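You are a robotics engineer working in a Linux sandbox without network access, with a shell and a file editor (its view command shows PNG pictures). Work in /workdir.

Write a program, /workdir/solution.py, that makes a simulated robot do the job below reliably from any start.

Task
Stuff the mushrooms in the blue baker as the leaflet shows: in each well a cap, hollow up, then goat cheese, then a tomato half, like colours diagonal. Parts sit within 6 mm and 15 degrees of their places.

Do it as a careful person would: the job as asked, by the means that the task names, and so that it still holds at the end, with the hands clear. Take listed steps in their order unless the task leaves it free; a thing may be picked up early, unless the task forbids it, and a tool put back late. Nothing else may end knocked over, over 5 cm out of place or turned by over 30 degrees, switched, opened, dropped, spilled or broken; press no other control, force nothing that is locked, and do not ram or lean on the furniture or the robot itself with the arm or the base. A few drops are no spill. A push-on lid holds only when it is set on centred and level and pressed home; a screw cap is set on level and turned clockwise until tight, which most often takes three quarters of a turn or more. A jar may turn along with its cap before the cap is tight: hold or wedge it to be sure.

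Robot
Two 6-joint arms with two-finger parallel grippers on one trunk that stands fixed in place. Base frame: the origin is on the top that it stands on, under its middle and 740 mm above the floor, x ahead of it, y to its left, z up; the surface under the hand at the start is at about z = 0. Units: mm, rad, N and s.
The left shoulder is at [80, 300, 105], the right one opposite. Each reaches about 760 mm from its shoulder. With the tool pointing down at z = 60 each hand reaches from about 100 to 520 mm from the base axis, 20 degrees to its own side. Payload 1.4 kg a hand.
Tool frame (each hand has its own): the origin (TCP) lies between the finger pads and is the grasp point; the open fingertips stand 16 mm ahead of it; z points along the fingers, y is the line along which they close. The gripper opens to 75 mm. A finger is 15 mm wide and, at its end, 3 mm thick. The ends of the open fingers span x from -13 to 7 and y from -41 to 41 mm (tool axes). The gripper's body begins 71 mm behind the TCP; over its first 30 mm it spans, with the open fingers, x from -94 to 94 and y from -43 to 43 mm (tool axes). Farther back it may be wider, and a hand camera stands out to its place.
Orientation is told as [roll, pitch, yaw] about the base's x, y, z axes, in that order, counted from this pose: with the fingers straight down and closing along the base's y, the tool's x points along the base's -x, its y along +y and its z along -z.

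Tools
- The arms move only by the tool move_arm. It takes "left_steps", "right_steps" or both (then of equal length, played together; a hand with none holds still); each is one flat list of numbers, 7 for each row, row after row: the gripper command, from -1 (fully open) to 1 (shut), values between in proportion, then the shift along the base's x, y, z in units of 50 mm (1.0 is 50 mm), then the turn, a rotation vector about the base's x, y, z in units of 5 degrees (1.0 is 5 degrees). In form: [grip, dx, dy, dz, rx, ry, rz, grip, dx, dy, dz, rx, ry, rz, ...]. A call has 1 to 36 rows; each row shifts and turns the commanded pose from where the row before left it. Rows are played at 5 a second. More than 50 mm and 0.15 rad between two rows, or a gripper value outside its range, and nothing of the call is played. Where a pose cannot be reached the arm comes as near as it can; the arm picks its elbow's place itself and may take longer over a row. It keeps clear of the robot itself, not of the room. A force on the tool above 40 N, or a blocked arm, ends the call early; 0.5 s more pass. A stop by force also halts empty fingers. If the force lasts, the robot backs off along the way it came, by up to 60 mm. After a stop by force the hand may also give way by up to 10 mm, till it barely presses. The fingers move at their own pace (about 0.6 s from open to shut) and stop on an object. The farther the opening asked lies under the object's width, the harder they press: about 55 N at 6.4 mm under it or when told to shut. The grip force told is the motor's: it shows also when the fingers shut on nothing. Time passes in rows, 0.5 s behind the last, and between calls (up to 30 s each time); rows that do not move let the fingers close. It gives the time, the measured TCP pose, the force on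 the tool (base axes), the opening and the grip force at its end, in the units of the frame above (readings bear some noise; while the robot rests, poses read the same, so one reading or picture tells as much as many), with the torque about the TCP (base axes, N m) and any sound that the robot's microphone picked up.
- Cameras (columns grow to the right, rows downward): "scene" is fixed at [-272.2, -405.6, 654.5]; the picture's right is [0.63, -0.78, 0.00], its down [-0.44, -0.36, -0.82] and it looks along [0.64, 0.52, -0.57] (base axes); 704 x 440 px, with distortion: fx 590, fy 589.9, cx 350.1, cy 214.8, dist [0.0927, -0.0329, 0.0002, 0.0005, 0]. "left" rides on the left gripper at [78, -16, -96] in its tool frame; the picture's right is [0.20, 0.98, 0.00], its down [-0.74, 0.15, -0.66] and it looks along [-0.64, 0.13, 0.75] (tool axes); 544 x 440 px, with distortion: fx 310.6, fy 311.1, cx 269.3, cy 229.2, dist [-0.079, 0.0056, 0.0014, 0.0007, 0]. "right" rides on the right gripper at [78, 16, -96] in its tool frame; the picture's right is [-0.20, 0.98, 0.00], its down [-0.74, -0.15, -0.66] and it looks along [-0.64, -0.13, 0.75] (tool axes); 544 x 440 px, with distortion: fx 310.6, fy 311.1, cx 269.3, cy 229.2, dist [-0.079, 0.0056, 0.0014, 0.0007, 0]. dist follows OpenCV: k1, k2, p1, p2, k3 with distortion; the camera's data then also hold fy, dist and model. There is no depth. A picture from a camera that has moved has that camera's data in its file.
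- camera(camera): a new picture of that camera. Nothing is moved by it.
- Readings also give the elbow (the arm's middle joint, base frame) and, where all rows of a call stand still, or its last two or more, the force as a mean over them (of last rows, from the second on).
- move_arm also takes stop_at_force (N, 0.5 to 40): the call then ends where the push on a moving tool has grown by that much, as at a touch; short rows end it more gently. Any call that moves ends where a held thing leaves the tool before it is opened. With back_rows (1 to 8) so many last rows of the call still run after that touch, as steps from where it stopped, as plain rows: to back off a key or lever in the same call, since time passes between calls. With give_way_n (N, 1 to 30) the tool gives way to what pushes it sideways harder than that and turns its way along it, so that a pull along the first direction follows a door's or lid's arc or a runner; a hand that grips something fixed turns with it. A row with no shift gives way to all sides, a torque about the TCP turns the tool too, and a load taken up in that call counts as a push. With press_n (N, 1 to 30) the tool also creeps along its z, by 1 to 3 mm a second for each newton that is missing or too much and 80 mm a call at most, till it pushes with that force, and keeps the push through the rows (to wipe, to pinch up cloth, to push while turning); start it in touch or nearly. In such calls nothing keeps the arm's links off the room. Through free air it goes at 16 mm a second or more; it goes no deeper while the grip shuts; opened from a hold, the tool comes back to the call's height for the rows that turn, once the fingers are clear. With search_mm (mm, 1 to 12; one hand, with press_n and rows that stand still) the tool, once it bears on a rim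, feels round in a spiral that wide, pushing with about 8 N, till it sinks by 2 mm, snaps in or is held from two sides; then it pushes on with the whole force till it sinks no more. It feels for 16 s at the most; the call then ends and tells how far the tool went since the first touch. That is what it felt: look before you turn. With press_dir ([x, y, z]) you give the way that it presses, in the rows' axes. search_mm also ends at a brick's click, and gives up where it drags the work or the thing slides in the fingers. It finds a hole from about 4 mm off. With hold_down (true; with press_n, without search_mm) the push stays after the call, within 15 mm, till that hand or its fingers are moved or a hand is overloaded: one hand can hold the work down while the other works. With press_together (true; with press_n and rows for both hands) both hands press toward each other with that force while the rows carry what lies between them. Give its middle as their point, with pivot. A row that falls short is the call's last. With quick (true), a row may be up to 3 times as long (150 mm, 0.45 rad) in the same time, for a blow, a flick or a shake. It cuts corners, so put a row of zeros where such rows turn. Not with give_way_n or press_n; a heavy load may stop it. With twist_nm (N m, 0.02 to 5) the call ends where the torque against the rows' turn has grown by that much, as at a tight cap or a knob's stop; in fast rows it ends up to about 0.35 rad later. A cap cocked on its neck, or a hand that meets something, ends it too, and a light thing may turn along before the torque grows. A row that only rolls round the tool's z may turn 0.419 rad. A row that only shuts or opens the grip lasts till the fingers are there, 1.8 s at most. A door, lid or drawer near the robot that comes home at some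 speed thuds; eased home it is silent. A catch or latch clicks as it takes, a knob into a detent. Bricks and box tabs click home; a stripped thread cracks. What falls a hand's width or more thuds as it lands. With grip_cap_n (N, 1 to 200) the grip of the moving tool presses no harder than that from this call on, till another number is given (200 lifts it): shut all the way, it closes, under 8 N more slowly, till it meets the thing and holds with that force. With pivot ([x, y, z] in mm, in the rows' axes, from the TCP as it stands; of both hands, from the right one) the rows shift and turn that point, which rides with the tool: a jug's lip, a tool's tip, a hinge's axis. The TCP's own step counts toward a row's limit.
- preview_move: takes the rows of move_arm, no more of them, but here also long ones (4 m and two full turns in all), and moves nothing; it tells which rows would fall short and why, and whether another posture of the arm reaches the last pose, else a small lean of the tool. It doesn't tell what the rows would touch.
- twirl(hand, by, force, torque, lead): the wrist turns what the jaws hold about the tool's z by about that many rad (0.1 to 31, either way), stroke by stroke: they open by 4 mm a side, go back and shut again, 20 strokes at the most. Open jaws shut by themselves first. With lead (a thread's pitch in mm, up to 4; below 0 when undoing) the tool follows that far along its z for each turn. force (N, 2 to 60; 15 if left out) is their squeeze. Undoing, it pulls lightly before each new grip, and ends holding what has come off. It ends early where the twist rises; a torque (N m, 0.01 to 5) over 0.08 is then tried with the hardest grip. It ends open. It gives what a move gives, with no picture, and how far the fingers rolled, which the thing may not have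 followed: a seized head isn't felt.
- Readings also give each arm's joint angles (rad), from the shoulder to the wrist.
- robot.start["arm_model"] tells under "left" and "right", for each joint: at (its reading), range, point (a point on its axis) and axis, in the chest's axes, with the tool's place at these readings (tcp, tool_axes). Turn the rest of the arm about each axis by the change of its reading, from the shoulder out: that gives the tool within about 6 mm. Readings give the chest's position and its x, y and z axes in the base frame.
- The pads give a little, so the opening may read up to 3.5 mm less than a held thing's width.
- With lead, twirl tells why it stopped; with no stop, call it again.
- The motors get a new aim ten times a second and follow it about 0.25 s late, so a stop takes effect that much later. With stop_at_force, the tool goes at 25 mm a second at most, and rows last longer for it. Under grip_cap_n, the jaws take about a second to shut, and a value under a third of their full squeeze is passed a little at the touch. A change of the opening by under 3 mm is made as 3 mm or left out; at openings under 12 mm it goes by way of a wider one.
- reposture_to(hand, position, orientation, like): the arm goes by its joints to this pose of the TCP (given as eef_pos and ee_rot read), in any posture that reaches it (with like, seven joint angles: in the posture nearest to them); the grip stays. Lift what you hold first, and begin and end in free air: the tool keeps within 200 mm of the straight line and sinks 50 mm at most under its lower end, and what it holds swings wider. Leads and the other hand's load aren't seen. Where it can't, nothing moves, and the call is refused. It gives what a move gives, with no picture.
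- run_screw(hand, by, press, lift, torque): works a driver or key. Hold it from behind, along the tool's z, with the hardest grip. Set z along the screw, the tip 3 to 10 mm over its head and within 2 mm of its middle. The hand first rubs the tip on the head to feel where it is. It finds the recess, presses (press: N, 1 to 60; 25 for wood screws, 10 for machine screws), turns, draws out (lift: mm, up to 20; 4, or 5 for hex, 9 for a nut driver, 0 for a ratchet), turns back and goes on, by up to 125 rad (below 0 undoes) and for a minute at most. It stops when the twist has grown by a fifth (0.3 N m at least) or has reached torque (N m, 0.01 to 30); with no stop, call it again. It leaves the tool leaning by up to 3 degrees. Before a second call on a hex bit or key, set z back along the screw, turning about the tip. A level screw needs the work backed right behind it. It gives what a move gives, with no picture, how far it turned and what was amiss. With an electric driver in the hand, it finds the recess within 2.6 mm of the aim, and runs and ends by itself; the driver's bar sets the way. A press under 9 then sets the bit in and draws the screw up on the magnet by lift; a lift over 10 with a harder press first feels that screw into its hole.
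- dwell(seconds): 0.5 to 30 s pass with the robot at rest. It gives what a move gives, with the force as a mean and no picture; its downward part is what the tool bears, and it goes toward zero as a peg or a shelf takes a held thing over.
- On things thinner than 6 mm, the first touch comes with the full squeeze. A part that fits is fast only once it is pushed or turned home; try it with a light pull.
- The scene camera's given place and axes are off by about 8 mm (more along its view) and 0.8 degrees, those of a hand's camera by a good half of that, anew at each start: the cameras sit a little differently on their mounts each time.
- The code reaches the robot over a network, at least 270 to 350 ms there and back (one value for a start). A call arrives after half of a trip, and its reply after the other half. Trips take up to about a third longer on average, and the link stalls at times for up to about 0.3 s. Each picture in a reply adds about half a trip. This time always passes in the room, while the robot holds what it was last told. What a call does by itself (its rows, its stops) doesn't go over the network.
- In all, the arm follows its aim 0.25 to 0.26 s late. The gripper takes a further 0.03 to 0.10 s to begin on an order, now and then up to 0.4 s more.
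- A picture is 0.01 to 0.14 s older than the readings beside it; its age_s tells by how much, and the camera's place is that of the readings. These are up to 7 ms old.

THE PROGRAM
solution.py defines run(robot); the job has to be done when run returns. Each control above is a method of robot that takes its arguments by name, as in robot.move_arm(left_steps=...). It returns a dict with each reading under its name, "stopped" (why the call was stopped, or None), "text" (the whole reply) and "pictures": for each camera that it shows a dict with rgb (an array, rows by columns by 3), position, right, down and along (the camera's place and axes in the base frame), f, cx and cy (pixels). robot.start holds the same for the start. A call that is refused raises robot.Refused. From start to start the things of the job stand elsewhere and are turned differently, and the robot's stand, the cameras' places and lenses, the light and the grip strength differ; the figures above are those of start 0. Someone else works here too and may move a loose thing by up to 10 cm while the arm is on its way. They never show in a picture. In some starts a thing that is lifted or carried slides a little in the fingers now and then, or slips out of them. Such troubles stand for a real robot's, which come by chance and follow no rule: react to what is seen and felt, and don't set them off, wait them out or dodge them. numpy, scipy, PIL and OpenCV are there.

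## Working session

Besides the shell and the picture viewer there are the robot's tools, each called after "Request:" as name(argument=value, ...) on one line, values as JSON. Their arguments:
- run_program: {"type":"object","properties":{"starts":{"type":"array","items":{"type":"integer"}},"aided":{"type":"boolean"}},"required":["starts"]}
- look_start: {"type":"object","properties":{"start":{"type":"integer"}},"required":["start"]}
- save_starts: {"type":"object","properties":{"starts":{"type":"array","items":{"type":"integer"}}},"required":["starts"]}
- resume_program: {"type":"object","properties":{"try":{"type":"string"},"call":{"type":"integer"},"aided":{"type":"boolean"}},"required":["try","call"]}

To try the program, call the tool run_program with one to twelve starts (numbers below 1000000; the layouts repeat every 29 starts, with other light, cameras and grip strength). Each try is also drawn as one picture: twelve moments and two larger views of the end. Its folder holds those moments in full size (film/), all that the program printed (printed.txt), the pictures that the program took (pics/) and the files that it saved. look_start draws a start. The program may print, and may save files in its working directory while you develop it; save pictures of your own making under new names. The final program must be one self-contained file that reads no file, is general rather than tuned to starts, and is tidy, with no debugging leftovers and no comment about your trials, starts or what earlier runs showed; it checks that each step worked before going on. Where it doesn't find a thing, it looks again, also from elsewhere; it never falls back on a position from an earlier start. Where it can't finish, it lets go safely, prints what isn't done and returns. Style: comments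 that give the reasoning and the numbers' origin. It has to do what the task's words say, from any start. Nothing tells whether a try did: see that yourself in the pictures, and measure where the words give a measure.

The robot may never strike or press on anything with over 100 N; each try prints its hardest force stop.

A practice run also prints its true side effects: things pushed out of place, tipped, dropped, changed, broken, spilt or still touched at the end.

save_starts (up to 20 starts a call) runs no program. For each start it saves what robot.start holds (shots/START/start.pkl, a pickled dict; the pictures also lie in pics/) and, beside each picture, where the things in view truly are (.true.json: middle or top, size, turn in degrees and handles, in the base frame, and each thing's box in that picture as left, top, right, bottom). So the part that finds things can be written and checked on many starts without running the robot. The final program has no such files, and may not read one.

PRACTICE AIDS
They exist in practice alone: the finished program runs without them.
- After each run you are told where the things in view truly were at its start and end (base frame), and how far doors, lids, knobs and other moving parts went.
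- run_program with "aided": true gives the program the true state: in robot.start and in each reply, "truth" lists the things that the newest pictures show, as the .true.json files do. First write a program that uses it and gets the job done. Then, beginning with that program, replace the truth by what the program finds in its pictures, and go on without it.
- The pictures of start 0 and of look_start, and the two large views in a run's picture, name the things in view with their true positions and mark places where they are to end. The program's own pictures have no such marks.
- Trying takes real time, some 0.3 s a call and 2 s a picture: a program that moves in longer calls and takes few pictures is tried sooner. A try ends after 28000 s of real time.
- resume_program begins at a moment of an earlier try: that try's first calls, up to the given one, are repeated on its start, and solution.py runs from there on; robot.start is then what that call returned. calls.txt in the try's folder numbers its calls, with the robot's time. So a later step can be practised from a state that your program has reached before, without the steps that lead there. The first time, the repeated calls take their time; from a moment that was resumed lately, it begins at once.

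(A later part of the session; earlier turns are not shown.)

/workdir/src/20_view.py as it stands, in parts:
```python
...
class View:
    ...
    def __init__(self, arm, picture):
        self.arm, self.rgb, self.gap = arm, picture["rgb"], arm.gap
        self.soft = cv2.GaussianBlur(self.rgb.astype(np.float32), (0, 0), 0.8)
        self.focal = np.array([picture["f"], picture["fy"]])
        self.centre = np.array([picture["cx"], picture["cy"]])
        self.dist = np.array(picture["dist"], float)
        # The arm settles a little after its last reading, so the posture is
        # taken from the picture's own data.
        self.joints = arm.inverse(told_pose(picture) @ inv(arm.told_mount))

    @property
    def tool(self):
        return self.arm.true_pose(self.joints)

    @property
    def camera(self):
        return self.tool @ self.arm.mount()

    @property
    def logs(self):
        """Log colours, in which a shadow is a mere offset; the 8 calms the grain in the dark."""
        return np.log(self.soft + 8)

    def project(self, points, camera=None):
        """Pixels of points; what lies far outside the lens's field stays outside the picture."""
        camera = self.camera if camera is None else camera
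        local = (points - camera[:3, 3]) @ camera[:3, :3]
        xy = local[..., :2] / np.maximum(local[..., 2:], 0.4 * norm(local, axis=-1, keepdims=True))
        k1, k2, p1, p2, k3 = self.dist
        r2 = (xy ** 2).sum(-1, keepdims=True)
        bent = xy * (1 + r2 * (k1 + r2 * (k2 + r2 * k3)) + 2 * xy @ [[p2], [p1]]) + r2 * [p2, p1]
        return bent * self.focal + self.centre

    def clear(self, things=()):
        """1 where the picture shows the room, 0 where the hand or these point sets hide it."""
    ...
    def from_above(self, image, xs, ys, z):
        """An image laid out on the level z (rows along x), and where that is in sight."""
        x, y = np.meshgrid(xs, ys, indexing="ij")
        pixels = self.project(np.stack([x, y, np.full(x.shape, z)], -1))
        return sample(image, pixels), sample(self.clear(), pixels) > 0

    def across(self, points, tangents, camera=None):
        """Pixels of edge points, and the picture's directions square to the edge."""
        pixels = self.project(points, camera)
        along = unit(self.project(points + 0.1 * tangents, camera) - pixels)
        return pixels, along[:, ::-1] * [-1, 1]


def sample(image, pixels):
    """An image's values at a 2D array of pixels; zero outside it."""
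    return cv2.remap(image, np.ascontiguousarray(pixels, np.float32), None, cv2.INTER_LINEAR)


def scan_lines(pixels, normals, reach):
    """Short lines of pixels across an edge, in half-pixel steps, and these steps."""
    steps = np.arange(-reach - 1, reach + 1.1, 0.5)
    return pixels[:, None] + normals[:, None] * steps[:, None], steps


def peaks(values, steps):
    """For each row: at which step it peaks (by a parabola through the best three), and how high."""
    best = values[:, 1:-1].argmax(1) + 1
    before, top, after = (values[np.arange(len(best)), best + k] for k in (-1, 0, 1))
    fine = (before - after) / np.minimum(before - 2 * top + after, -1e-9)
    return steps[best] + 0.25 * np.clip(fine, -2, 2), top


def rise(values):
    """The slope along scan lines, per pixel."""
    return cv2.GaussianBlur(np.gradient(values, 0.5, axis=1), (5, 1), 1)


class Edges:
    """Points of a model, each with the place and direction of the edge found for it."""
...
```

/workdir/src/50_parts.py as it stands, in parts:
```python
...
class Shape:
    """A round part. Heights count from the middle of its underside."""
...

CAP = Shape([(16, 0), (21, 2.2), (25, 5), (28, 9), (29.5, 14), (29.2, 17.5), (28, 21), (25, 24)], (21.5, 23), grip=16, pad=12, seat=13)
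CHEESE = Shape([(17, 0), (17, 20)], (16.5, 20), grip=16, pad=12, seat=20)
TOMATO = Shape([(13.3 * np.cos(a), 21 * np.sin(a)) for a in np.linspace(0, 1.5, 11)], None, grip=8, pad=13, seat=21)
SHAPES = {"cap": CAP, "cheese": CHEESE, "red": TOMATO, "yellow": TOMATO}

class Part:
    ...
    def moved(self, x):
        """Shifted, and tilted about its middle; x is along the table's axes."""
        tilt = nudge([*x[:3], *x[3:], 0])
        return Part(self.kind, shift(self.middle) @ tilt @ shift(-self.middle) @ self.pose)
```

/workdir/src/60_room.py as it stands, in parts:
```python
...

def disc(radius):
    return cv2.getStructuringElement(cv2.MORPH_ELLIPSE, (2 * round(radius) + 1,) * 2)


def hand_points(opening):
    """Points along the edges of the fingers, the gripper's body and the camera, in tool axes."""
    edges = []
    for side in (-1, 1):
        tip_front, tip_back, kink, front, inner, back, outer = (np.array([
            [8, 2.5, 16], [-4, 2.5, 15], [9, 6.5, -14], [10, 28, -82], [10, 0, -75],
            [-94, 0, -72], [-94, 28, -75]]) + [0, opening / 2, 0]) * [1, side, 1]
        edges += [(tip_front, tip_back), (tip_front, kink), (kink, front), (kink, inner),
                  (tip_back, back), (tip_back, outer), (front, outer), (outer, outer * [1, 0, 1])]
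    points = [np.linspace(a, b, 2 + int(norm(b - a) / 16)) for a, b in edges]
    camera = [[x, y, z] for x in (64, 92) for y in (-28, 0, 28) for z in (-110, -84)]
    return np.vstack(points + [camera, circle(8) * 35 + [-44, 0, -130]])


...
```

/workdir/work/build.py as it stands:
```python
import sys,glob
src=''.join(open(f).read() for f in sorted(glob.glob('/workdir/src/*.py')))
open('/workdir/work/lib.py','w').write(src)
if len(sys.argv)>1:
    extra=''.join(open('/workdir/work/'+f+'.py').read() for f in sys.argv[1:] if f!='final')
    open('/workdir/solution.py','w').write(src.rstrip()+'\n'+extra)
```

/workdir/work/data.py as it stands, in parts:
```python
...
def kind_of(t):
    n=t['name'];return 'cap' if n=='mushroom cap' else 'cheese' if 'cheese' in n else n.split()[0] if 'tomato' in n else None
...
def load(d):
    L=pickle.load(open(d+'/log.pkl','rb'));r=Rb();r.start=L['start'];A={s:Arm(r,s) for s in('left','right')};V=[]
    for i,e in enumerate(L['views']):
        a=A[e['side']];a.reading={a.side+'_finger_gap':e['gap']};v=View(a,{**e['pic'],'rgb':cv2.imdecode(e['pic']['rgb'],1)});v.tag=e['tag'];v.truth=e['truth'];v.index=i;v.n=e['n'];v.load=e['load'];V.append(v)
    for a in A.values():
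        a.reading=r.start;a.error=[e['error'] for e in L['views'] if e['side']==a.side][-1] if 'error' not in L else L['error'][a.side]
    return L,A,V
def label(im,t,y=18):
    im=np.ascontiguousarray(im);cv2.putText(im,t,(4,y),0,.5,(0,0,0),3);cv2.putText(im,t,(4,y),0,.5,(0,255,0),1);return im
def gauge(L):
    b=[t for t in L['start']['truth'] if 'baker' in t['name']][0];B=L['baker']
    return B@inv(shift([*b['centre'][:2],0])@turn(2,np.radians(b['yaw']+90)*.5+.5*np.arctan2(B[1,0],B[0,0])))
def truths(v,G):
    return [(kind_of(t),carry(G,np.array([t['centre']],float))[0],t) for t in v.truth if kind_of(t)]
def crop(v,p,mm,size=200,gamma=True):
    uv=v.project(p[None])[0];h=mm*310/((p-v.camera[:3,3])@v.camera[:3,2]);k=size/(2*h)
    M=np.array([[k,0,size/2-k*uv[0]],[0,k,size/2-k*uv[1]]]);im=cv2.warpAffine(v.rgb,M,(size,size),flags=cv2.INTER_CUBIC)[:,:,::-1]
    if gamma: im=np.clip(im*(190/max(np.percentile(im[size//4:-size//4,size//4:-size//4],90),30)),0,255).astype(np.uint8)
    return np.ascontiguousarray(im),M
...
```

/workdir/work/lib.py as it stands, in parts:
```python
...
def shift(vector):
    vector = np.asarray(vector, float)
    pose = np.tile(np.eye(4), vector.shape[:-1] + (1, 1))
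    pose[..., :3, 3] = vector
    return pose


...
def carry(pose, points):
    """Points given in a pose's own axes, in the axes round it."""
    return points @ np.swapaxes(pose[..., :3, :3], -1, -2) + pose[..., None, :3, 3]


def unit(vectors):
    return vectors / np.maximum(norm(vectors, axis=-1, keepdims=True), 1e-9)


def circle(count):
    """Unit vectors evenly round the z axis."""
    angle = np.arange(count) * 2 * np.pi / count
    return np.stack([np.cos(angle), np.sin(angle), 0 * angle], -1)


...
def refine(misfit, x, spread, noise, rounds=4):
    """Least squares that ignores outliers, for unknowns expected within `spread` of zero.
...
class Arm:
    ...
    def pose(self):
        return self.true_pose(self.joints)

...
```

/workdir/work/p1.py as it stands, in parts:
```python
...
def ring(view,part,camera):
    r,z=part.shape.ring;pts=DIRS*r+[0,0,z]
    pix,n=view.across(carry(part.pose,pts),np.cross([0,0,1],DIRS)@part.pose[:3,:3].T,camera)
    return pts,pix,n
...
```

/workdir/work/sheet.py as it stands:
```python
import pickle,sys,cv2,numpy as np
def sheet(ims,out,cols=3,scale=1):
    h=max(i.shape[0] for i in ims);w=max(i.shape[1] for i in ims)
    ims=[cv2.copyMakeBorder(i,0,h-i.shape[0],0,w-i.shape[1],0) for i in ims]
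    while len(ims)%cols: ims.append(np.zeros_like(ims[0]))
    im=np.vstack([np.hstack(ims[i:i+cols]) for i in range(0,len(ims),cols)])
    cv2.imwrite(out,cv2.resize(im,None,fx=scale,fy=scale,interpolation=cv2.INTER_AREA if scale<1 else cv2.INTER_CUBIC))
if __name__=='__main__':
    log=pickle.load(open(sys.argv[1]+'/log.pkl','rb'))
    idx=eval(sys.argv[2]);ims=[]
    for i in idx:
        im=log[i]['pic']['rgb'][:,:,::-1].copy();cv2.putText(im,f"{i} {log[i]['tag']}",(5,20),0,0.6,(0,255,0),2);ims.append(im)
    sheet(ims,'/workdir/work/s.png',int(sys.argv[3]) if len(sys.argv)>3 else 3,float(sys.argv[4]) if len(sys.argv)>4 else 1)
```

View /workdir/work/s.png

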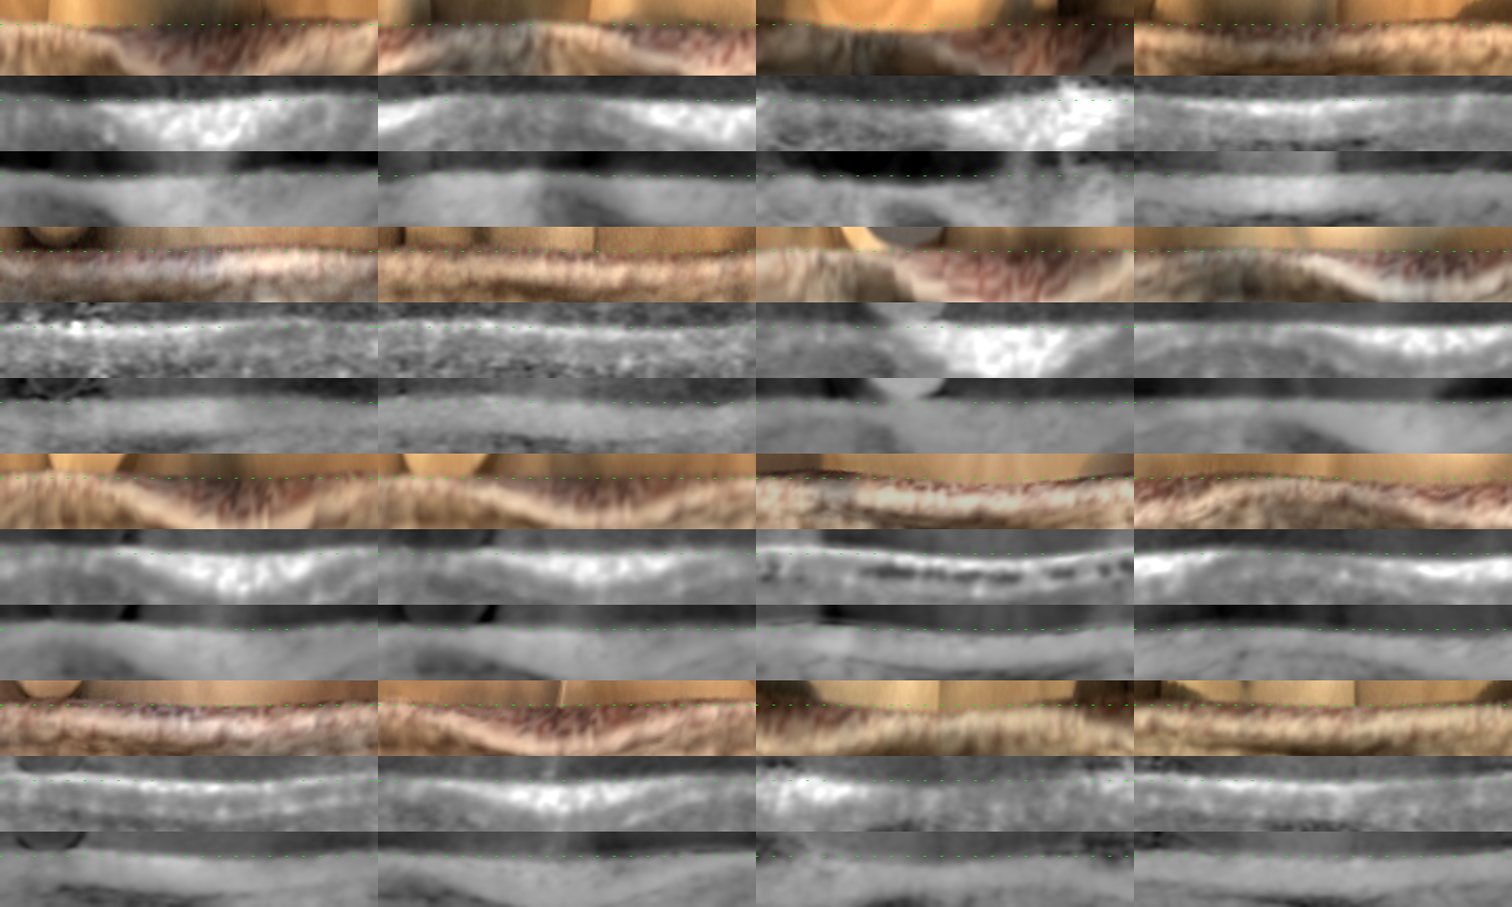

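```bash
cd /workdir && cat > src/55_find.py <<'E'
# ---------------------------------------------------------------- finding the parts

ROUND = circle(48)
# Log colours as purple against green, warm against cool and brightness, each in units of
# what light and shade alone do to it. The first hardly changes, so it has the most say.
TELLING = np.float32([[1, -2, 1], [1, 0, -1], [1, 1, 1]]).T / np.float32([0.05, 0.15, 2.5])


def band(image, lines):
    """An image's values on scan lines, averaged over five pixels along the edge."""
    along = unit(lines[:, -1:] - lines[:, :1])[..., ::-1] * [-1, 1]
    return np.mean([sample(image, lines + along * k) for k in (-2, -1, 0, 1, 2)], 0)


def part_edges(view, part, reach, clear):
    """The edges found near where a part's outline and top edge should be, and how many were in sight."""
    shape, camera, logs = part.shape, view.camera, view.logs
    found, in_sight = [], 0

    def scan(points, pixels, normals, signal, least, weight):
        nonlocal in_sight
        lines, steps = scan_lines(pixels, normals, reach)
        shown = sample(clear, lines).all(1)
        offset, strength = peaks(rise(signal(lines)), steps)
        good = shown & (strength > least)
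        in_sight += shown.sum()
        found.append((points[good], (pixels + normals * offset[:, None])[good], weight * normals[good]))

    if part.kind != "cheese":       # whose side hardly shows against the wood
        # In each direction of the picture, the outline is the point that stands out farthest.
        pixels = view.project(carry(part.pose, shape.skin), camera)
        outmost = (pixels @ ROUND[:, :2].T).argmax(0)
        pixels = pixels[outmost]
        own = np.median(sample(logs, 0.88 * pixels[None] + 0.12 * pixels.mean(0))[0], 0) @ TELLING

        def leaving(lines):
            colours = band(logs, lines) @ TELLING
            return np.einsum("lsc,lc->ls", colours, unit(colours[:, -3:].mean(1) - own))
        scan(shape.skin[outmost], pixels, ROUND[:, :2], leaving, 0.3, 1)
    if shape.ring:
        points = ROUND * shape.ring[0] + [0, 0, shape.ring[1]]
        tangents = np.cross([0, 0, 1], ROUND) @ part.pose[:3, :3].T
        pixels, normals = view.across(carry(part.pose, points), tangents, camera)
        # Outward, a cap's dark hollow gives way to its light rim, and a cheese's white ends.

        def light(lines):
            colours = band(view.soft, lines)
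            values = colours.mean(2) if part.kind == "cap" else -(colours[..., 0] + 2 * colours[..., 2])
            return values / (abs(values).mean(1, keepdims=True) + 8)
        scan(points, pixels, normals, light, 0.025, 0.4 if part.kind == "cap" else 1)
    return Edges(view, *map(np.concatenate, zip(*found))), in_sight
E
python3 - <<'E'
p='/workdir/src/20_view.py';s=open(p).read()
s=s.replace('''    @property
    def logs(self):
        """Log colours, in which a shadow is a mere offset; the 8 calms the grain in the dark."""
        return np.log(self.soft + 8)

''','')
s=s.replace('''        self.focal = np''','''        # In log colours a shadow is a mere offset; the 8 calms the grain in the dark.
        self.logs = np.log(self.soft + 8)
        self.focal = np''')
open(p,'w').write(s)
E
python3 work/build.py && cd work &&  python3 p2.py cheese | tail -2 && python3 p2.py red,yellow | tail -2 && python3 p2.py cap
```

```text
mad outline 0 ring 0.3 [16.3 20.1] [   0    0 4339 2129]
[[17.0, 0.0], [17.0, 20.0]]
mad outline 0.3 ring 0 0 [4034 1973 1680 2021 2618 2263 1037  418    0    0    0    0    0]
[[12.7, 0.0], [13.0, 3.1], [12.9, 6.2], [12.5, 9.3], [11.9, 12.2], [10.7, 14.9], [9.1, 17.1], [7.3, 19.0], [5.2, 20.2], [3.0, 20.8], [0.9, 20.9]]
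31
mad outline 0.49 ring 0.75 [21.9 23. ] [   0    0  120  747 1812 1167  917   62 1588  691]
mad outline 0.46 ring 0.58 [22.2 23.1] [   0    0  118  750 1832 1213 1139  106 1669  793]
mad outline 0.45 ring 0.42 [22.4 23.2] [   0    0  119  743 1944 1242 1233  127 1634  890]
mad outline 0.45 ring 0.34 [22.5 23.4] [   0    0  118  682 2010 1279 1238  133 1578  956]
[[16.0, -0.0], [21.0, 2.1], [25.1, 4.9], [28.1, 8.9], [29.7, 14.0], [29.5, 17.6], [28.3, 21.2], [25.4, 24.3]]
```

View /workdir/work/s.png

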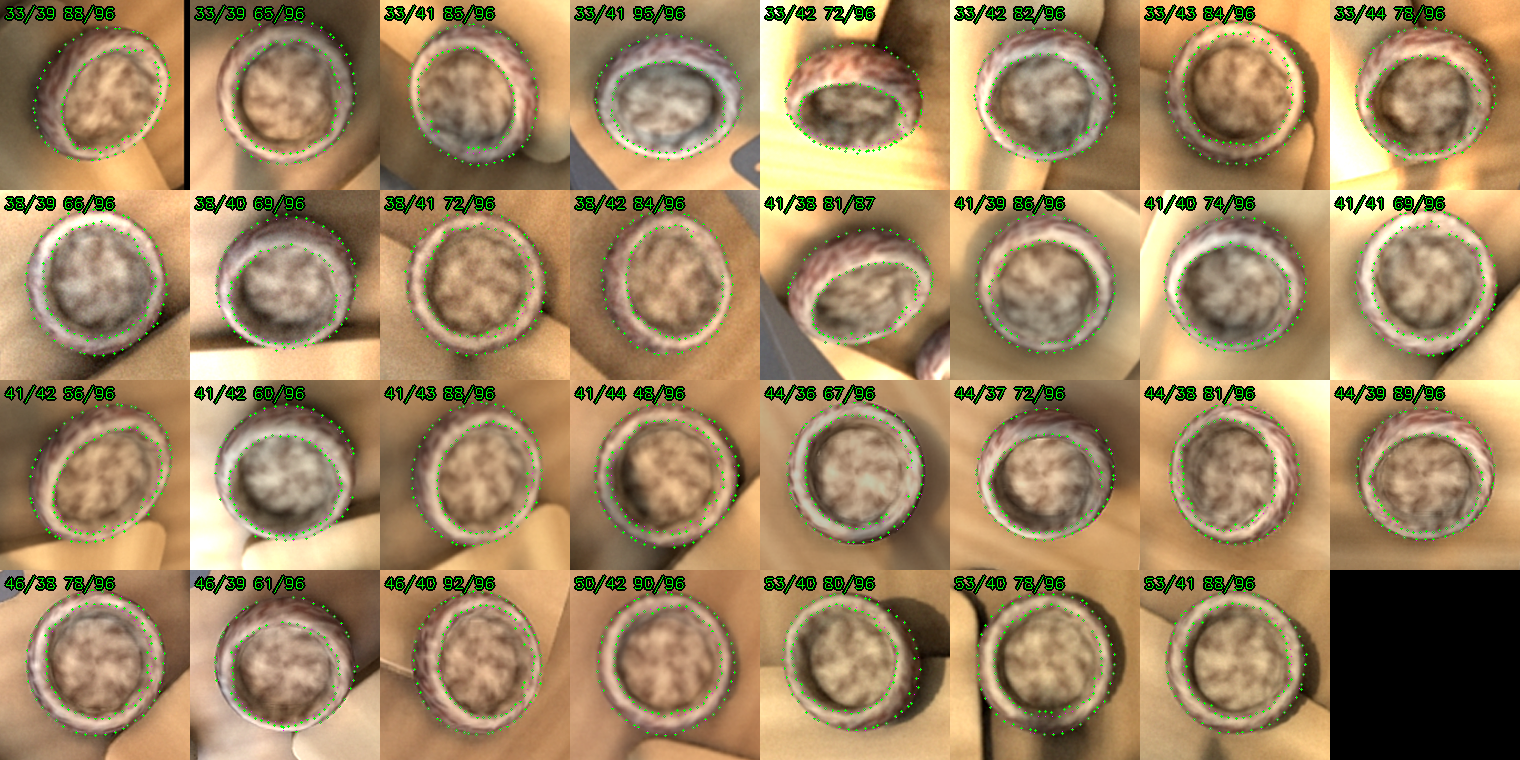

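```bash
cd /workdir && python3 - <<'E'
p='/workdir/src/50_parts.py';s=open(p).read()
a=s.index('CAP = Shape');b=s.index('SHAPES =')
s=s[:a]+'''# The profiles come from outlines fitted in close pictures.
CAP = Shape([(16, 0), (21, 2), (25, 5), (28, 9), (29.7, 14), (29.5, 17.5), (28.3, 21), (25.4, 24)],
            ring=(22.6, 23.4), grip=15.5, pad=10, seat=14)
CHEESE = Shape([(17, 0), (17, 20)], ring=(16.3, 20), grip=16, pad=12, seat=20)
TOMATO = Shape([(13, 0), (13.1, 3), (13, 6), (12.6, 9), (11.9, 12), (10.7, 15), (9.1, 17.1),
                (7.3, 19), (5.2, 20.2), (2, 21)], ring=None, grip=6, pad=12, seat=21)
'''+s[b:]
open(p,'w').write(s)
E
cat >> src/55_find.py <<'E'


def fit_part(views, guess, spread, reaches, hiding=()):
    """Fit a part to views of it. Gives the part and, for each view, the share of its edges
    in sight and the share of those that agree."""
    clears, cameras = [view.clear(hiding) for view in views], [view.camera for view in views]
    x = np.zeros(5)
    for reach in reaches:
        found = [part_edges(view, guess.moved(x), reach, clear) for view, clear in zip(views, clears)]

        def misfits(x):
            pose = guess.moved(x).pose
            return [edges.misfit(pose, camera) for (edges, _), camera in zip(found, cameras)]
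        x = refine(lambda x: np.concatenate(misfits(x)), x, spread, max(0.5, reach / 5), rounds=3)
    total = len(ROUND) * (2 if guess.kind == "cap" else 1)
    return guess.moved(x), [(seen / total, (abs(misfit) < 1).sum() / max(seen, 1))
                            for misfit, (_, seen) in zip(misfits(x), found)]


def spot_parts(view, kind):
    """Rough places of such parts: spots of their size that stand out in their colour."""
    step, shape, camera = 2.0, SHAPES[kind], view.camera[:3, 3]
    level = 4 + (shape.height if kind == "cheese" else shape.height / 2)
    reach = 1.5 * (camera[2] - level)       # beyond it the view is too flat
    xs, ys = (np.arange(max(low, middle - reach), min(high, middle + reach), step)
              for middle, low, high in zip(camera, (-40, -380), (680, 700)))
    logs, seen = view.from_above(view.logs, xs, ys, level)
    r, g, b = np.moveaxis(logs, -1, 0)
    tint = {"red": r - g, "yellow": g - b, "cheese": np.minimum(r, b),
            "cap": np.minimum(r - 2 * g + b, r - g)}[kind]

    def mean(radius):
        kernel = np.float32(disc(radius / step))
        share = cv2.filter2D(np.float32(seen), -1, kernel / kernel.sum(), borderType=cv2.BORDER_CONSTANT)
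        total = cv2.filter2D(tint * seen, -1, kernel / kernel.sum(), borderType=cv2.BORDER_CONSTANT)
        return total / np.maximum(share, 0.01), share
    inside, shown = mean(shape.radius * (1.0 if kind == "cap" else 0.8))
    patch, share = mean(5)
    patch[share < 0.3] = np.nan
    round_it = np.stack([np.roll(patch, offset.round().astype(int), (0, 1))
                         for offset in circle(8)[:, :2] * (shape.radius + 9) / step])
    # It must stand out from nearly all that is round it, and a neighbour may stand on one side.
    second = np.sort(np.nan_to_num(round_it, nan=-9), 0)[-3 if kind == "cap" else -2]
    score = np.where((shown > 0.6) & (second > -9), inside - second, 0)
    best = (score == cv2.dilate(score, disc(shape.radius / step))) & (score > LEAST[kind])
    return [(Part(kind, shift([xs[i], ys[j], 4])), score[i, j]) for i, j in np.argwhere(best)]


LEAST = {"red": 0.15, "yellow": 0.15, "cheese": 0.1, "cap": 0.03}
E
sed -i 's/^def disc(radius):/def disc_(radius):/' src/60_room.py && python3 - <<'E'
p='/workdir/src/60_room.py';s=open(p).read()
a=s.index('def disc_');b=s.index('def hand_points');s=s[:a]+s[b:];open(p,'w').write(s)
p='/workdir/src/20_view.py';s=open(p).read()
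s=s.replace('def scan_lines','''def disc(radius):
    return cv2.getStructuringElement(cv2.MORPH_ELLIPSE, (2 * round(radius) + 1,) * 2)


def scan_lines''');open(p,'w').write(s)
E
cat > work/p4.py <<'E'
from data import *
from multiprocessing import Pool
cv2.setNumThreads(1)
def one(d):
    L,A,V=load(d);G=gauge(L);R=[];M=[]
    for v in V:
        T=truths(v,G);clear=v.clear()
        for kind in SHAPES:
            hit=set()
            for p,sc in spot_parts(v,kind):
                q,[(seen,ag)]=fit_part([v],p,[10,10,5,.25,.25],(8,5,3,2))
                ray=unit(q.middle-v.camera[:3,3]);near=[(norm(np.cross(c-v.camera[:3,3],ray)),i) for i,(k,c,t) in enumerate(T) if k==kind]
                e,i=min(near) if near else (99,-1);ok=e<5
                if ok: hit.add(i)
                px=v.project(q.hull);own=np.median(sample(v.logs,.6*px[None]+.4*px.mean(0))[0],0)
                R.append(dict(d=d[-2:],v=v.index,tag=v.tag,kind=kind,sc=sc,seen=seen,ag=ag,ok=ok,e=e,pose=q.pose,mid=q.middle,err=q.middle-T[i][1] if ok else None,tilt=T[i][2]['tilt'] if ok else None,own=own,dist=norm(q.middle-v.camera[:3,3]),crop=crop(v,q.middle,q.shape.radius*2,95)[0]))
            for i,(k,c,t) in enumerate(T):
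                px=v.project(Part(k,shift(c-[0,0,10])).hull)
                if k==kind and i not in hit and sample(clear,px[None]).mean()>.9: M.append(dict(d=d[-2:],v=v.index,kind=k,slant=np.degrees(np.arccos(unit(v.camera[:3,3]-c)[2])),crop=crop(v,c,SHAPES[k].radius*2,95)[0]))
    return R,M
if __name__=='__main__':
    t=time.time();O=Pool(2).map(one,sorted(glob.glob('/workdir/runs/010_*')));R=sum((o[0] for o in O),[]);M=sum((o[1] for o in O),[])
    pickle.dump((R,M),open('det.pkl','wb'));print(time.time()-t)
    for k in SHAPES:
        for ok in (1,0):
            r=[x for x in R if x['kind']==k and x['ok']==ok]
            print(k,ok,len(r),*[f"{f} {np.percentile([x[f] for x in r],[0,2,10,50,90,98,100]).round(2).tolist()}" for f in('sc','ag')])
        print('  missed',sum(x['kind']==k for x in M),'steep',sum(x['kind']==k and x['slant']<45 for x in M))
E
python3 work/build.py && cd work && export OMP_NUM_THREADS=1 OPENBLAS_NUM_THREADS=1 && python3 p4.py
```

```text
112.10848188400269
cap 1 229 sc [0.04, 0.05, 0.06, 0.1, 0.15, 0.24, 0.33] ag [0.22, 0.33, 0.56, 0.9, 0.97, 1.0, 1.0]
cap 0 3546 sc [0.03, 0.03, 0.04, 0.09, 0.27, 0.77, 1.37] ag [0.0, 0.0, 0.05, 0.16, 0.35, 0.49, 0.97]
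  missed 31 steep 16
cheese 1 322 sc [0.12, 0.2, 0.43, 0.68, 0.91, 1.03, 1.08] ag [0.33, 0.75, 0.89, 1.0, 1.0, 1.0, 1.0]
cheese 0 4668 sc [0.1, 0.1, 0.11, 0.19, 0.54, 0.91, 1.8] ag [0.0, 0.0, 0.1, 0.29, 0.53, 0.75, 1.0]
  missed 24 steep 12
red 1 187 sc [0.41, 0.74, 0.79, 0.9, 1.15, 1.19, 1.24] ag [0.07, 0.31, 0.88, 1.0, 1.0, 1.0, 1.0]
red 0 1448 sc [0.15, 0.15, 0.16, 0.23, 0.64, 0.81, 1.15] ag [0.0, 0.0, 0.1, 0.3, 0.74, 1.0, 1.0]
  missed 11 steep 9
yellow 1 185 sc [0.39, 0.76, 0.9, 1.07, 1.39, 1.51, 1.57] ag [0.27, 0.43, 0.88, 1.0, 1.0, 1.0, 1.0]
yellow 0 1335 sc [0.15, 0.15, 0.17, 0.26, 0.7, 0.91, 1.36] ag [0.0, 0.0, 0.09, 0.29, 0.75, 1.0, 1.0]
  missed 8 steep 5
```

```bash
cd /workdir/work && cat > p5.py <<'E'
from data import *
R,M=pickle.load(open('det.pkl','rb'))
def lab(x,t):
    im=np.ascontiguousarray(x['crop']);cv2.putText(im,f"{x['d']}/{x['v']}",(2,10),0,.35,(0,255,0),1);cv2.putText(im,t,(2,90),0,.35,(0,255,0),1);return im
out=[]
def row(l,n=2):
    l=l[::max(1,len(l)//(16*n))][:16*n];out.extend(l+[np.zeros((95,95,3),np.uint8)]*(-len(l)%16))
LE={'cap':.04,'cheese':.2,'red':.5,'yellow':.5}
for k in SHAPES:
    f=[x for x in R if x['kind']==k and not x['ok'] and x['ag']>(.55 if k=='cap' else .75) and x['seen']>.5 and x['sc']>LE[k]];print(k,len(f))
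    row([lab(x,f"F {x['sc']:.2f} {x['ag']:.2f}") for x in f],2 if k=='cheese' else 1)
    row([lab(x,f"M {x['slant']:.0f}") for x in M if x['kind']==k and x['slant']<55]+[lab(x,f"L {x['ag']:.2f} {x['seen']:.1f}") for x in R if x['kind']==k and x['ok'] and x['ag']<.6 and x['seen']>.5],2 if k=='cap' else 1)
sheet(out,'s.png',16,1)
E
python3 p5.py
```

```text
cap 19
cheese 42
red 18
yellow 14
```

View /workdir/work/s.png

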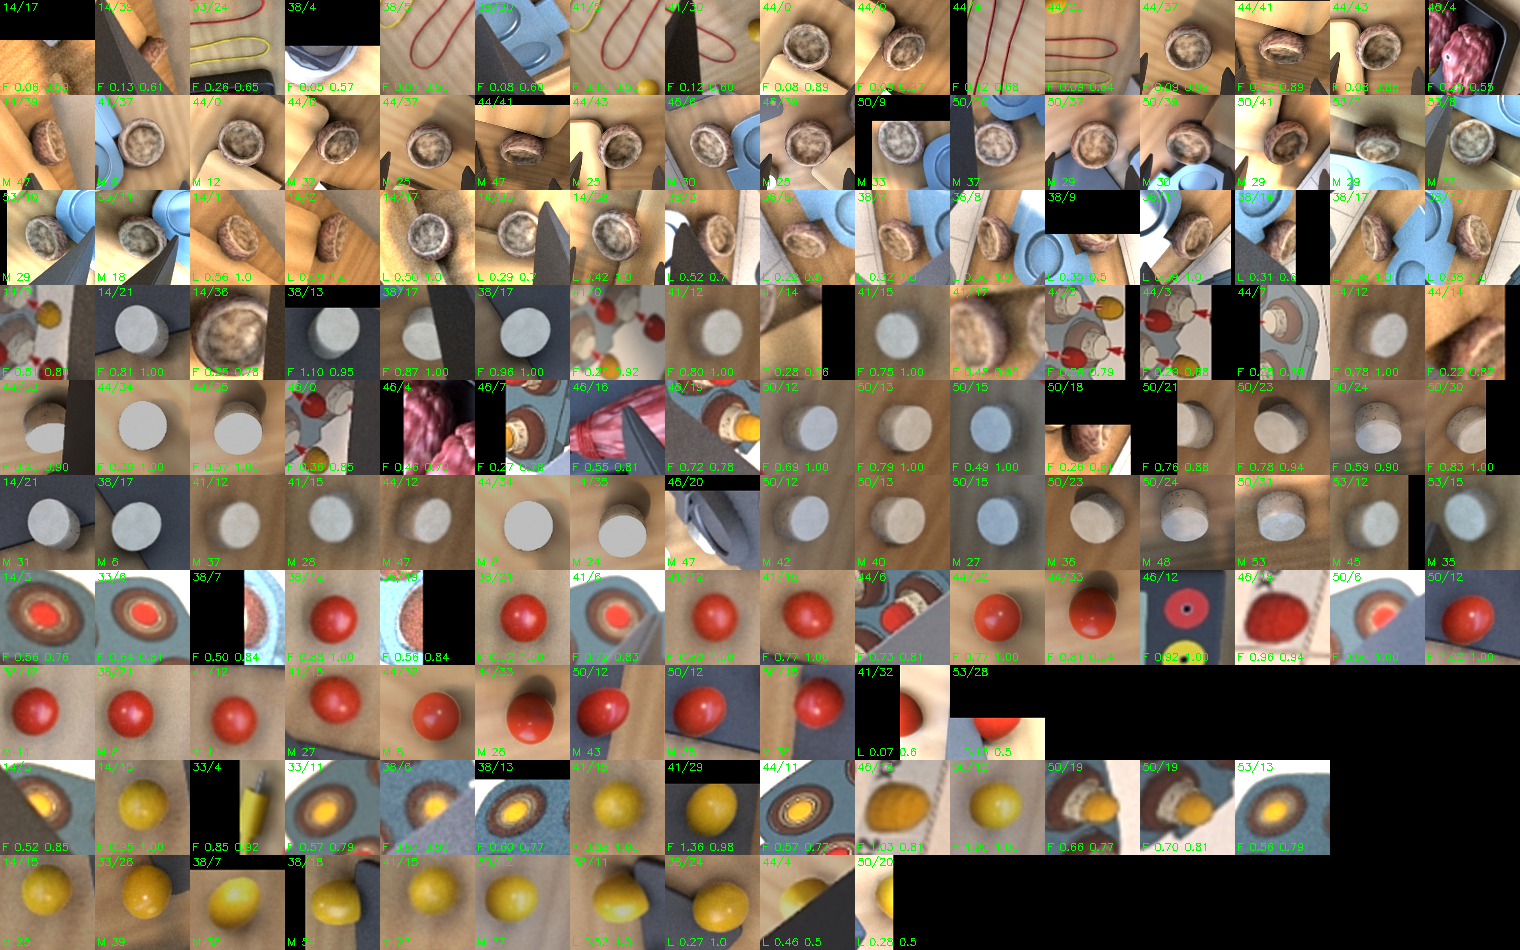

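```bash
cd /workdir/work && cat > p6.py <<'E'
from data import *
import matplotlib;matplotlib.use('Agg');import matplotlib.pyplot as plt
P={}
for d in sorted(glob.glob('/workdir/runs/010_*')):
    L,A,V=load(d);G=gauge(L)
    for v in V:
        cl=v.clear();X=np.stack([v.logs@np.float32([1,-2,1]),v.logs@np.float32([1,0,-1]),v.logs.mean(2)],-1)
        x=X[cl>0][::7];warm=x[:,1]>np.percentile(x[:,1],70);wood=np.median(x[warm],0)
        P.setdefault('woodabs',[]).append(wood)
        for t in v.truth:
            k=kind_of(t) or t['name'];c=carry(G,np.array([t['centre']],float))[0]
            if kind_of(t):
                pts=c+np.vstack([circle(12)*SHAPES[k].radius*f for f in((.85,) if k=='cap' else (.5,))])+[0,0,10 if k=='cheese' else 3]
            else:
                if max(t['size'])<60: continue
                pts=c+[0,0,t['size'][2]/2]+circle(12)*min(t['size'][:2])*.3
            px=v.project(pts)
            if sample(cl,px[None]).all(): P.setdefault(k,[]).append(np.median(sample(X,px[None])[0],0)-wood)
            if k=='cap' and sample(cl,px[None]).all(): P.setdefault('capin',[]).append(np.median(sample(X,v.project(c+circle(12)*10)[None])[0],0)-wood)
np.set_printoptions(precision=2)
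for k,p in P.items():
    p=np.array(p);print(f'{k[:22]:22}',len(p),*[np.percentile(p[:,i],[1,10,50,90,99]) for i in range(3)])
E
sed -i '/matplotlib/d' p6.py; python3 p6.py
```

```text
Traceback (most recent call last):
  File "/workdir/work/p6.py", line 14, in <module>
    if max(t['size'])<60: continue
           ~^^^^^^^^
KeyError: 'size'
```

```bash
cd /workdir/work && sed -i "s/if max(t\['size'\])<60/if max(t.get('size',[0]))<60/; s/k=kind_of(t) or t\['name'\];c=/k=kind_of(t) or t['name']\n            if 'centre' not in t: continue\n            c=/" p6.py && python3 p6.py
```

```text
woodabs                344 [-0.17 -0.13 -0.09 -0.04 -0.  ] [0.3  0.41 0.52 0.66 0.77] [4.23 4.48 4.78 5.05 5.18]
cap                    191 [0.06 0.09 0.13 0.17 0.21] [-0.52 -0.39 -0.26 -0.1   0.02] [-0.85 -0.61 -0.16  0.2   0.36]
capin                  191 [0.03 0.05 0.08 0.14 0.22] [-0.54 -0.38 -0.22 -0.1   0.  ] [-0.79 -0.4  -0.02  0.23  0.35]
cheese                 285 [0.   0.02 0.06 0.09 0.11] [-0.78 -0.59 -0.47 -0.37 -0.25] [0.02 0.38 0.57 0.76 0.93]
blue mushroom baker    71 [-0.03 -0.    0.02  0.04  0.09] [-1.16 -1.05 -0.95 -0.87 -0.79] [-0.16 -0.05  0.14  0.37  0.71]
yellow                 163 [-1.18 -1.06 -0.95 -0.73 -0.54] [0.41 0.62 0.93 1.09 1.24] [-0.39 -0.21  0.01  0.18  0.4 ]
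red                    166 [0.66 0.75 0.86 0.99 1.02] [0.28 0.57 0.85 1.   1.14] [-0.84 -0.61 -0.39 -0.17 -0.02]
yellow probe           8 [-0.78 -0.25  0.02  0.03  0.04] [-0.27 -0.25 -0.17  0.15  0.64] [-0.51 -0.09  0.19  0.32  0.36]
slate board            19 [0.1  0.12 0.14 0.16 0.18] [-0.8  -0.75 -0.61 -0.55 -0.46] [-0.52 -0.39 -0.26  0.02  0.1 ]
red probe              19 [-0.41 -0.1   0.02  0.26  1.13] [-0.23 -0.19 -0.13  0.25  0.53] [-0.16 -0.1   0.12  0.35  0.39]
red-tied lamb shank    6 [0.39 0.47 0.64 0.68 0.7 ] [-0.2  -0.2  -0.17 -0.06 -0.05] [-0.25 -0.22  0.11  0.17  0.22]
yellow-tied lamb shank 2 [0.04 0.1  0.37 0.64 0.7 ] [-0.17 -0.16 -0.14 -0.12 -0.12] [-0.04 -0.03  0.05  0.12  0.13]
small maple board      8 [-0.04 -0.03 -0.01  0.02  0.04] [-0.21 -0.15 -0.06  0.07  0.13] [-0.16 -0.11  0.06  0.57  0.61]
green-tied lamb shank  1 [0.13 0.13 0.13 0.13 0.13] [-0.09 -0.09 -0.09 -0.09 -0.09] [-0.05 -0.05 -0.05 -0.05 -0.05]
```

```bash
cd /workdir/work && cat > m1.py <<'E'
from data import *
out=[]
xs,ys=np.arange(-20,700,2.),np.arange(-380,740,2.)
for d in sorted(glob.glob('/workdir/runs/010_*')):
    L,A,V=load(d);S=0;W=0
    for v in V:
        if v.tag!='survey': continue
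        im,seen=v.from_above(v.logs,xs,ys,5);c=v.camera[:3,3]
        X=v.logs[v.clear()>0][::7];w=X[:,0]-X[:,2];wood=np.median(X[w>np.percentile(w,70)],0)
        x,y=np.meshgrid(xs,ys,indexing='ij');w=seen*(c[2]**2/((x-c[0])**2+(y-c[1])**2+c[2]**2))**6*np.minimum(cv2.distanceTransform(seen.astype(np.uint8),2,3),10)
        S=S+(im-wood)*w[...,None];W=W+w
    m=np.exp(S/np.maximum(W,1e-9)[...,None])*[170,130,95]*(W>0)[...,None]
    out.append(label(np.clip(m,0,255).astype(np.uint8)[::-1,::-1,::-1],d[-2:]))
sheet(out,'s.png',3,.95)
E
python3 m1.py
```

```text
(no output)
```

View /workdir/work/s.png

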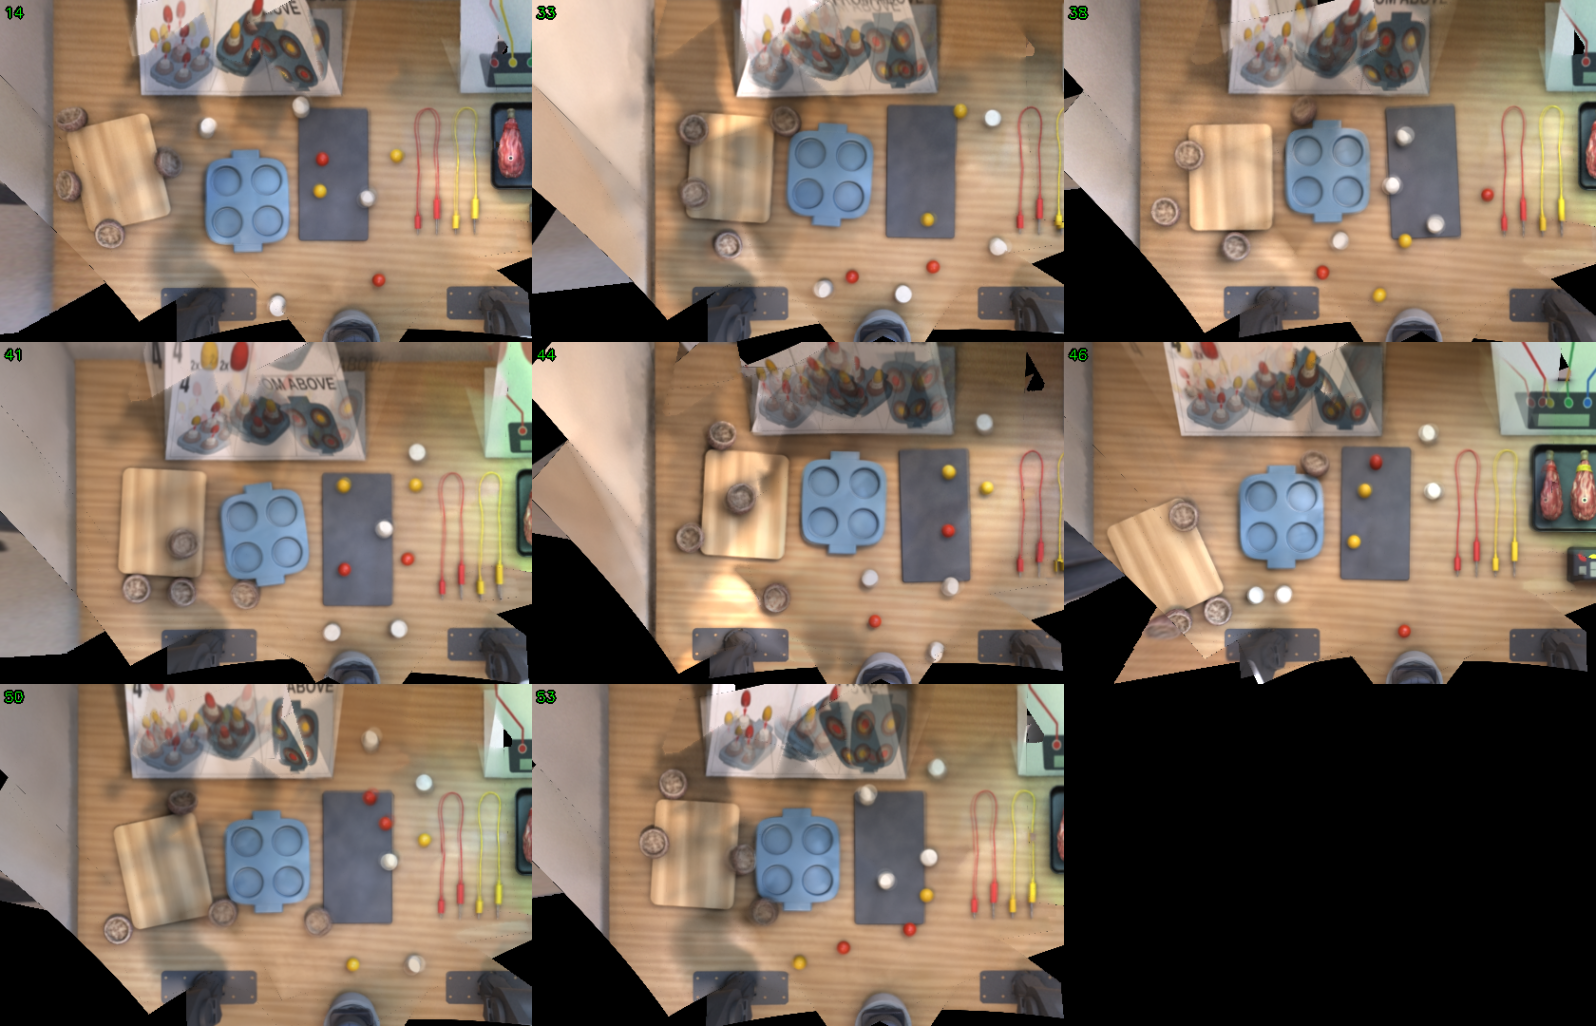

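```bash
cd /workdir
python3 - <<'E'
p='/workdir/src/55_find.py';s=open(p).read()
s=s[:s.index('def spot_parts')]
s+='''def likeness(view, kind):
    """From 0 to 1, how well each pixel's hue fits a kind of part.

    Against the wood, a cap is more purple by 0.13 and cooler by 0.26, a cheese is cooler
    by 0.47, the slate by 0.6 and the baker by 0.95; tomatoes are 0.9 off in purple.
    """
    r, g, b = np.moveaxis(view.logs - view.wood, -1, 0)
    purple, warm = r - 2 * g + b, r - b
    limits = {"cap": [purple / 0.1, (0.45 - purple) / 0.1, (warm + 0.62) / 0.2],
              "cheese": [(0.3 - abs(purple)) / 0.1, -(warm + 0.05) / 0.15, (warm + 1) / 0.15],
              "red": [(purple - 0.2) / 0.4], "yellow": [-(purple + 0.1) / 0.4]}[kind]
    return np.clip(np.min(limits, 0), 0, 1)


def spot_parts(view, kind, hue):
    """Rough places of such parts: spots of their size that stand out in their colour."""
    step, shape, camera = 2.0, SHAPES[kind], view.camera[:3, 3]
    level = 4 + (shape.height if kind == "cheese" else shape.height / 2)
    reach = 1.5 * (camera[2] - level)       # beyond it the view is too flat
    xs, ys = (np.arange(max(low, middle - reach), min(high, middle + reach), step)
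              for middle, low, high in zip(camera, (-40, -380), (680, 700)))
    # Many things have the cheese's hue, but it is also whiter than what is round it.
    tint = view.logs[..., ::2].min(2) if kind == "cheese" else hue
    layers, seen = view.from_above(np.dstack([tint, hue]), xs, ys, level)
    layers = np.dstack([layers, np.ones_like(seen)]) * seen[..., None]

    def means(radius):
        kernel = np.float32(disc(radius / step))
        sums = cv2.filter2D(layers, -1, kernel / kernel.sum(), borderType=cv2.BORDER_CONSTANT)
        return *np.moveaxis(sums[..., :2] / np.maximum(sums[..., 2:], 0.01), -1, 0), sums[..., 2]
    inside, own_hue, shown = means(shape.radius * 0.9)
    patch, _, share = means(5)
    round_it = np.sort([np.roll(np.where(share > 0.3, patch, -9), offset.round().astype(int), (0, 1))
                        for offset in circle(8)[:, :2] * (shape.radius + 9) / step], 0)
    # It must stand out on six sides of eight; on the others there may be a neighbour.
    score = np.where((shown > 0.6) & (own_hue > 0.5) & (round_it[-3] > -9), inside - round_it[-3], 0)
    score = cv2.GaussianBlur(score, (0, 0), 1.5)
    best = (score == cv2.dilate(score, disc(shape.radius / step))) & (score > 0.18)
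    return [Part(kind, shift([xs[i], ys[j], 4])) for i, j in np.argwhere(best)]


def find_parts(view, kinds=SHAPES):
    """The parts in a view, each with a mark from 0 to 1 for how well it was seen."""
    found = []
    for kind in kinds:
        hue = likeness(view, kind)
        for rough in spot_parts(view, kind, hue):
            best = (0, 0, None)
            # Most parts lie level; one that doesn't fit so may lean on an edge, any way round.
            for tilt in [(0, 0), *(circle(5)[:, :2] * 0.45)]:
                part, [(shown, agree)] = fit_part([view], rough.moved([0, 0, 0, *tilt]),
                                                  [10, 10, 5, 0.25, 0.25], (8, 5, 3, 2))
                if agree > best[0] + 0.05:
                    best = (agree, shown, part)
                if best[0] > 0.85 or best[0] < 0.2:
                    break
            agree, shown, part = best
            if part is not None:
                pixels = view.project(part.hull)
                inner = np.linspace(pixels.mean(0), pixels, 6)[1:-1]
                own = sample(hue, inner)[sample(view.clear(), inner) > 0].mean()
                found.append((part, agree, shown, own))
    return found
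'''
open(p,'w').write(s)
p='/workdir/src/20_view.py';s=open(p).read()
s=s.replace('''    def project(self''','''    @property
    def wood(self):
        """The log colour of the table, the warmest thing that fills much of any view."""
        colours = self.logs[self.clear() > 0][::7]
        warmth = colours[:, 0] - colours[:, 2]
        return np.median(colours[warmth >= np.percentile(warmth, 70)], 0)

    def project(self''');open(p,'w').write(s)
p='/workdir/work/p4.py';s=open(p).read()
s=s.replace('''            for p,sc in spot_parts(v,kind):
                q,[(seen,ag)]=fit_part([v],p,[10,10,5,.25,.25],(8,5,3,2))
''','''            for q,ag,seen,sc in find_parts(v,[kind]):
''').replace('ok=e<5','ok=e<9')
open(p,'w').write(s)
p='/workdir/work/p5.py';s=open(p).read()
s=s.replace("LE={'cap':.04,'cheese':.2,'red':.5,'yellow':.5}","LE={'cap':.5,'cheese':.5,'red':.5,'yellow':.5}");open(p,'w').write(s)
E
python3 work/build.py && cd work && export OMP_NUM_THREADS=1 OPENBLAS_NUM_THREADS=1 && python3 p4.py 2>&1 | grep -v -i warn && python3 p5.py
```

```text
97.64542484283447
cap 1 239 sc [0.4, 0.46, 0.56, 0.78, 0.94, 0.98, 1.0] ag [0.11, 0.34, 0.57, 0.88, 0.97, 0.99, 1.0]
cap 0 922 sc [0.31, 0.46, 0.53, 0.67, 0.84, 0.92, 1.0] ag [0.05, 0.06, 0.09, 0.19, 0.49, 0.62, 0.83]
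  missed 34 steep 19
cheese 1 351 sc [0.67, 0.9, 0.96, 1.0, 1.0, 1.0, 1.0] ag [0.15, 0.74, 0.88, 1.0, 1.0, 1.0, 1.0]
cheese 0 1933 sc [0.05, 0.28, 0.56, 0.95, 1.0, 1.0, 1.0] ag [0.05, 0.09, 0.17, 0.4, 0.64, 0.84, 1.0]
  missed 7 steep 0
red 1 202 sc [0.88, 0.93, 0.95, 0.99, 1.0, 1.0, 1.0] ag [0.09, 0.55, 0.92, 1.0, 1.0, 1.0, 1.0]
red 0 263 sc [0.02, 0.2, 0.53, 0.81, 0.91, 0.98, 1.0] ag [0.08, 0.1, 0.17, 0.4, 0.71, 0.88, 1.0]
  missed 2 steep 0
yellow 1 190 sc [0.7, 0.79, 0.84, 0.92, 0.98, 1.0, 1.0] ag [0.17, 0.63, 0.92, 1.0, 1.0, 1.0, 1.0]
yellow 0 168 sc [0.0, 0.27, 0.43, 0.79, 0.93, 1.0, 1.0] ag [0.07, 0.09, 0.17, 0.45, 0.69, 0.83, 1.0]
  missed 2 steep 0
cap 24
cheese 43
red 12
yellow 6
```

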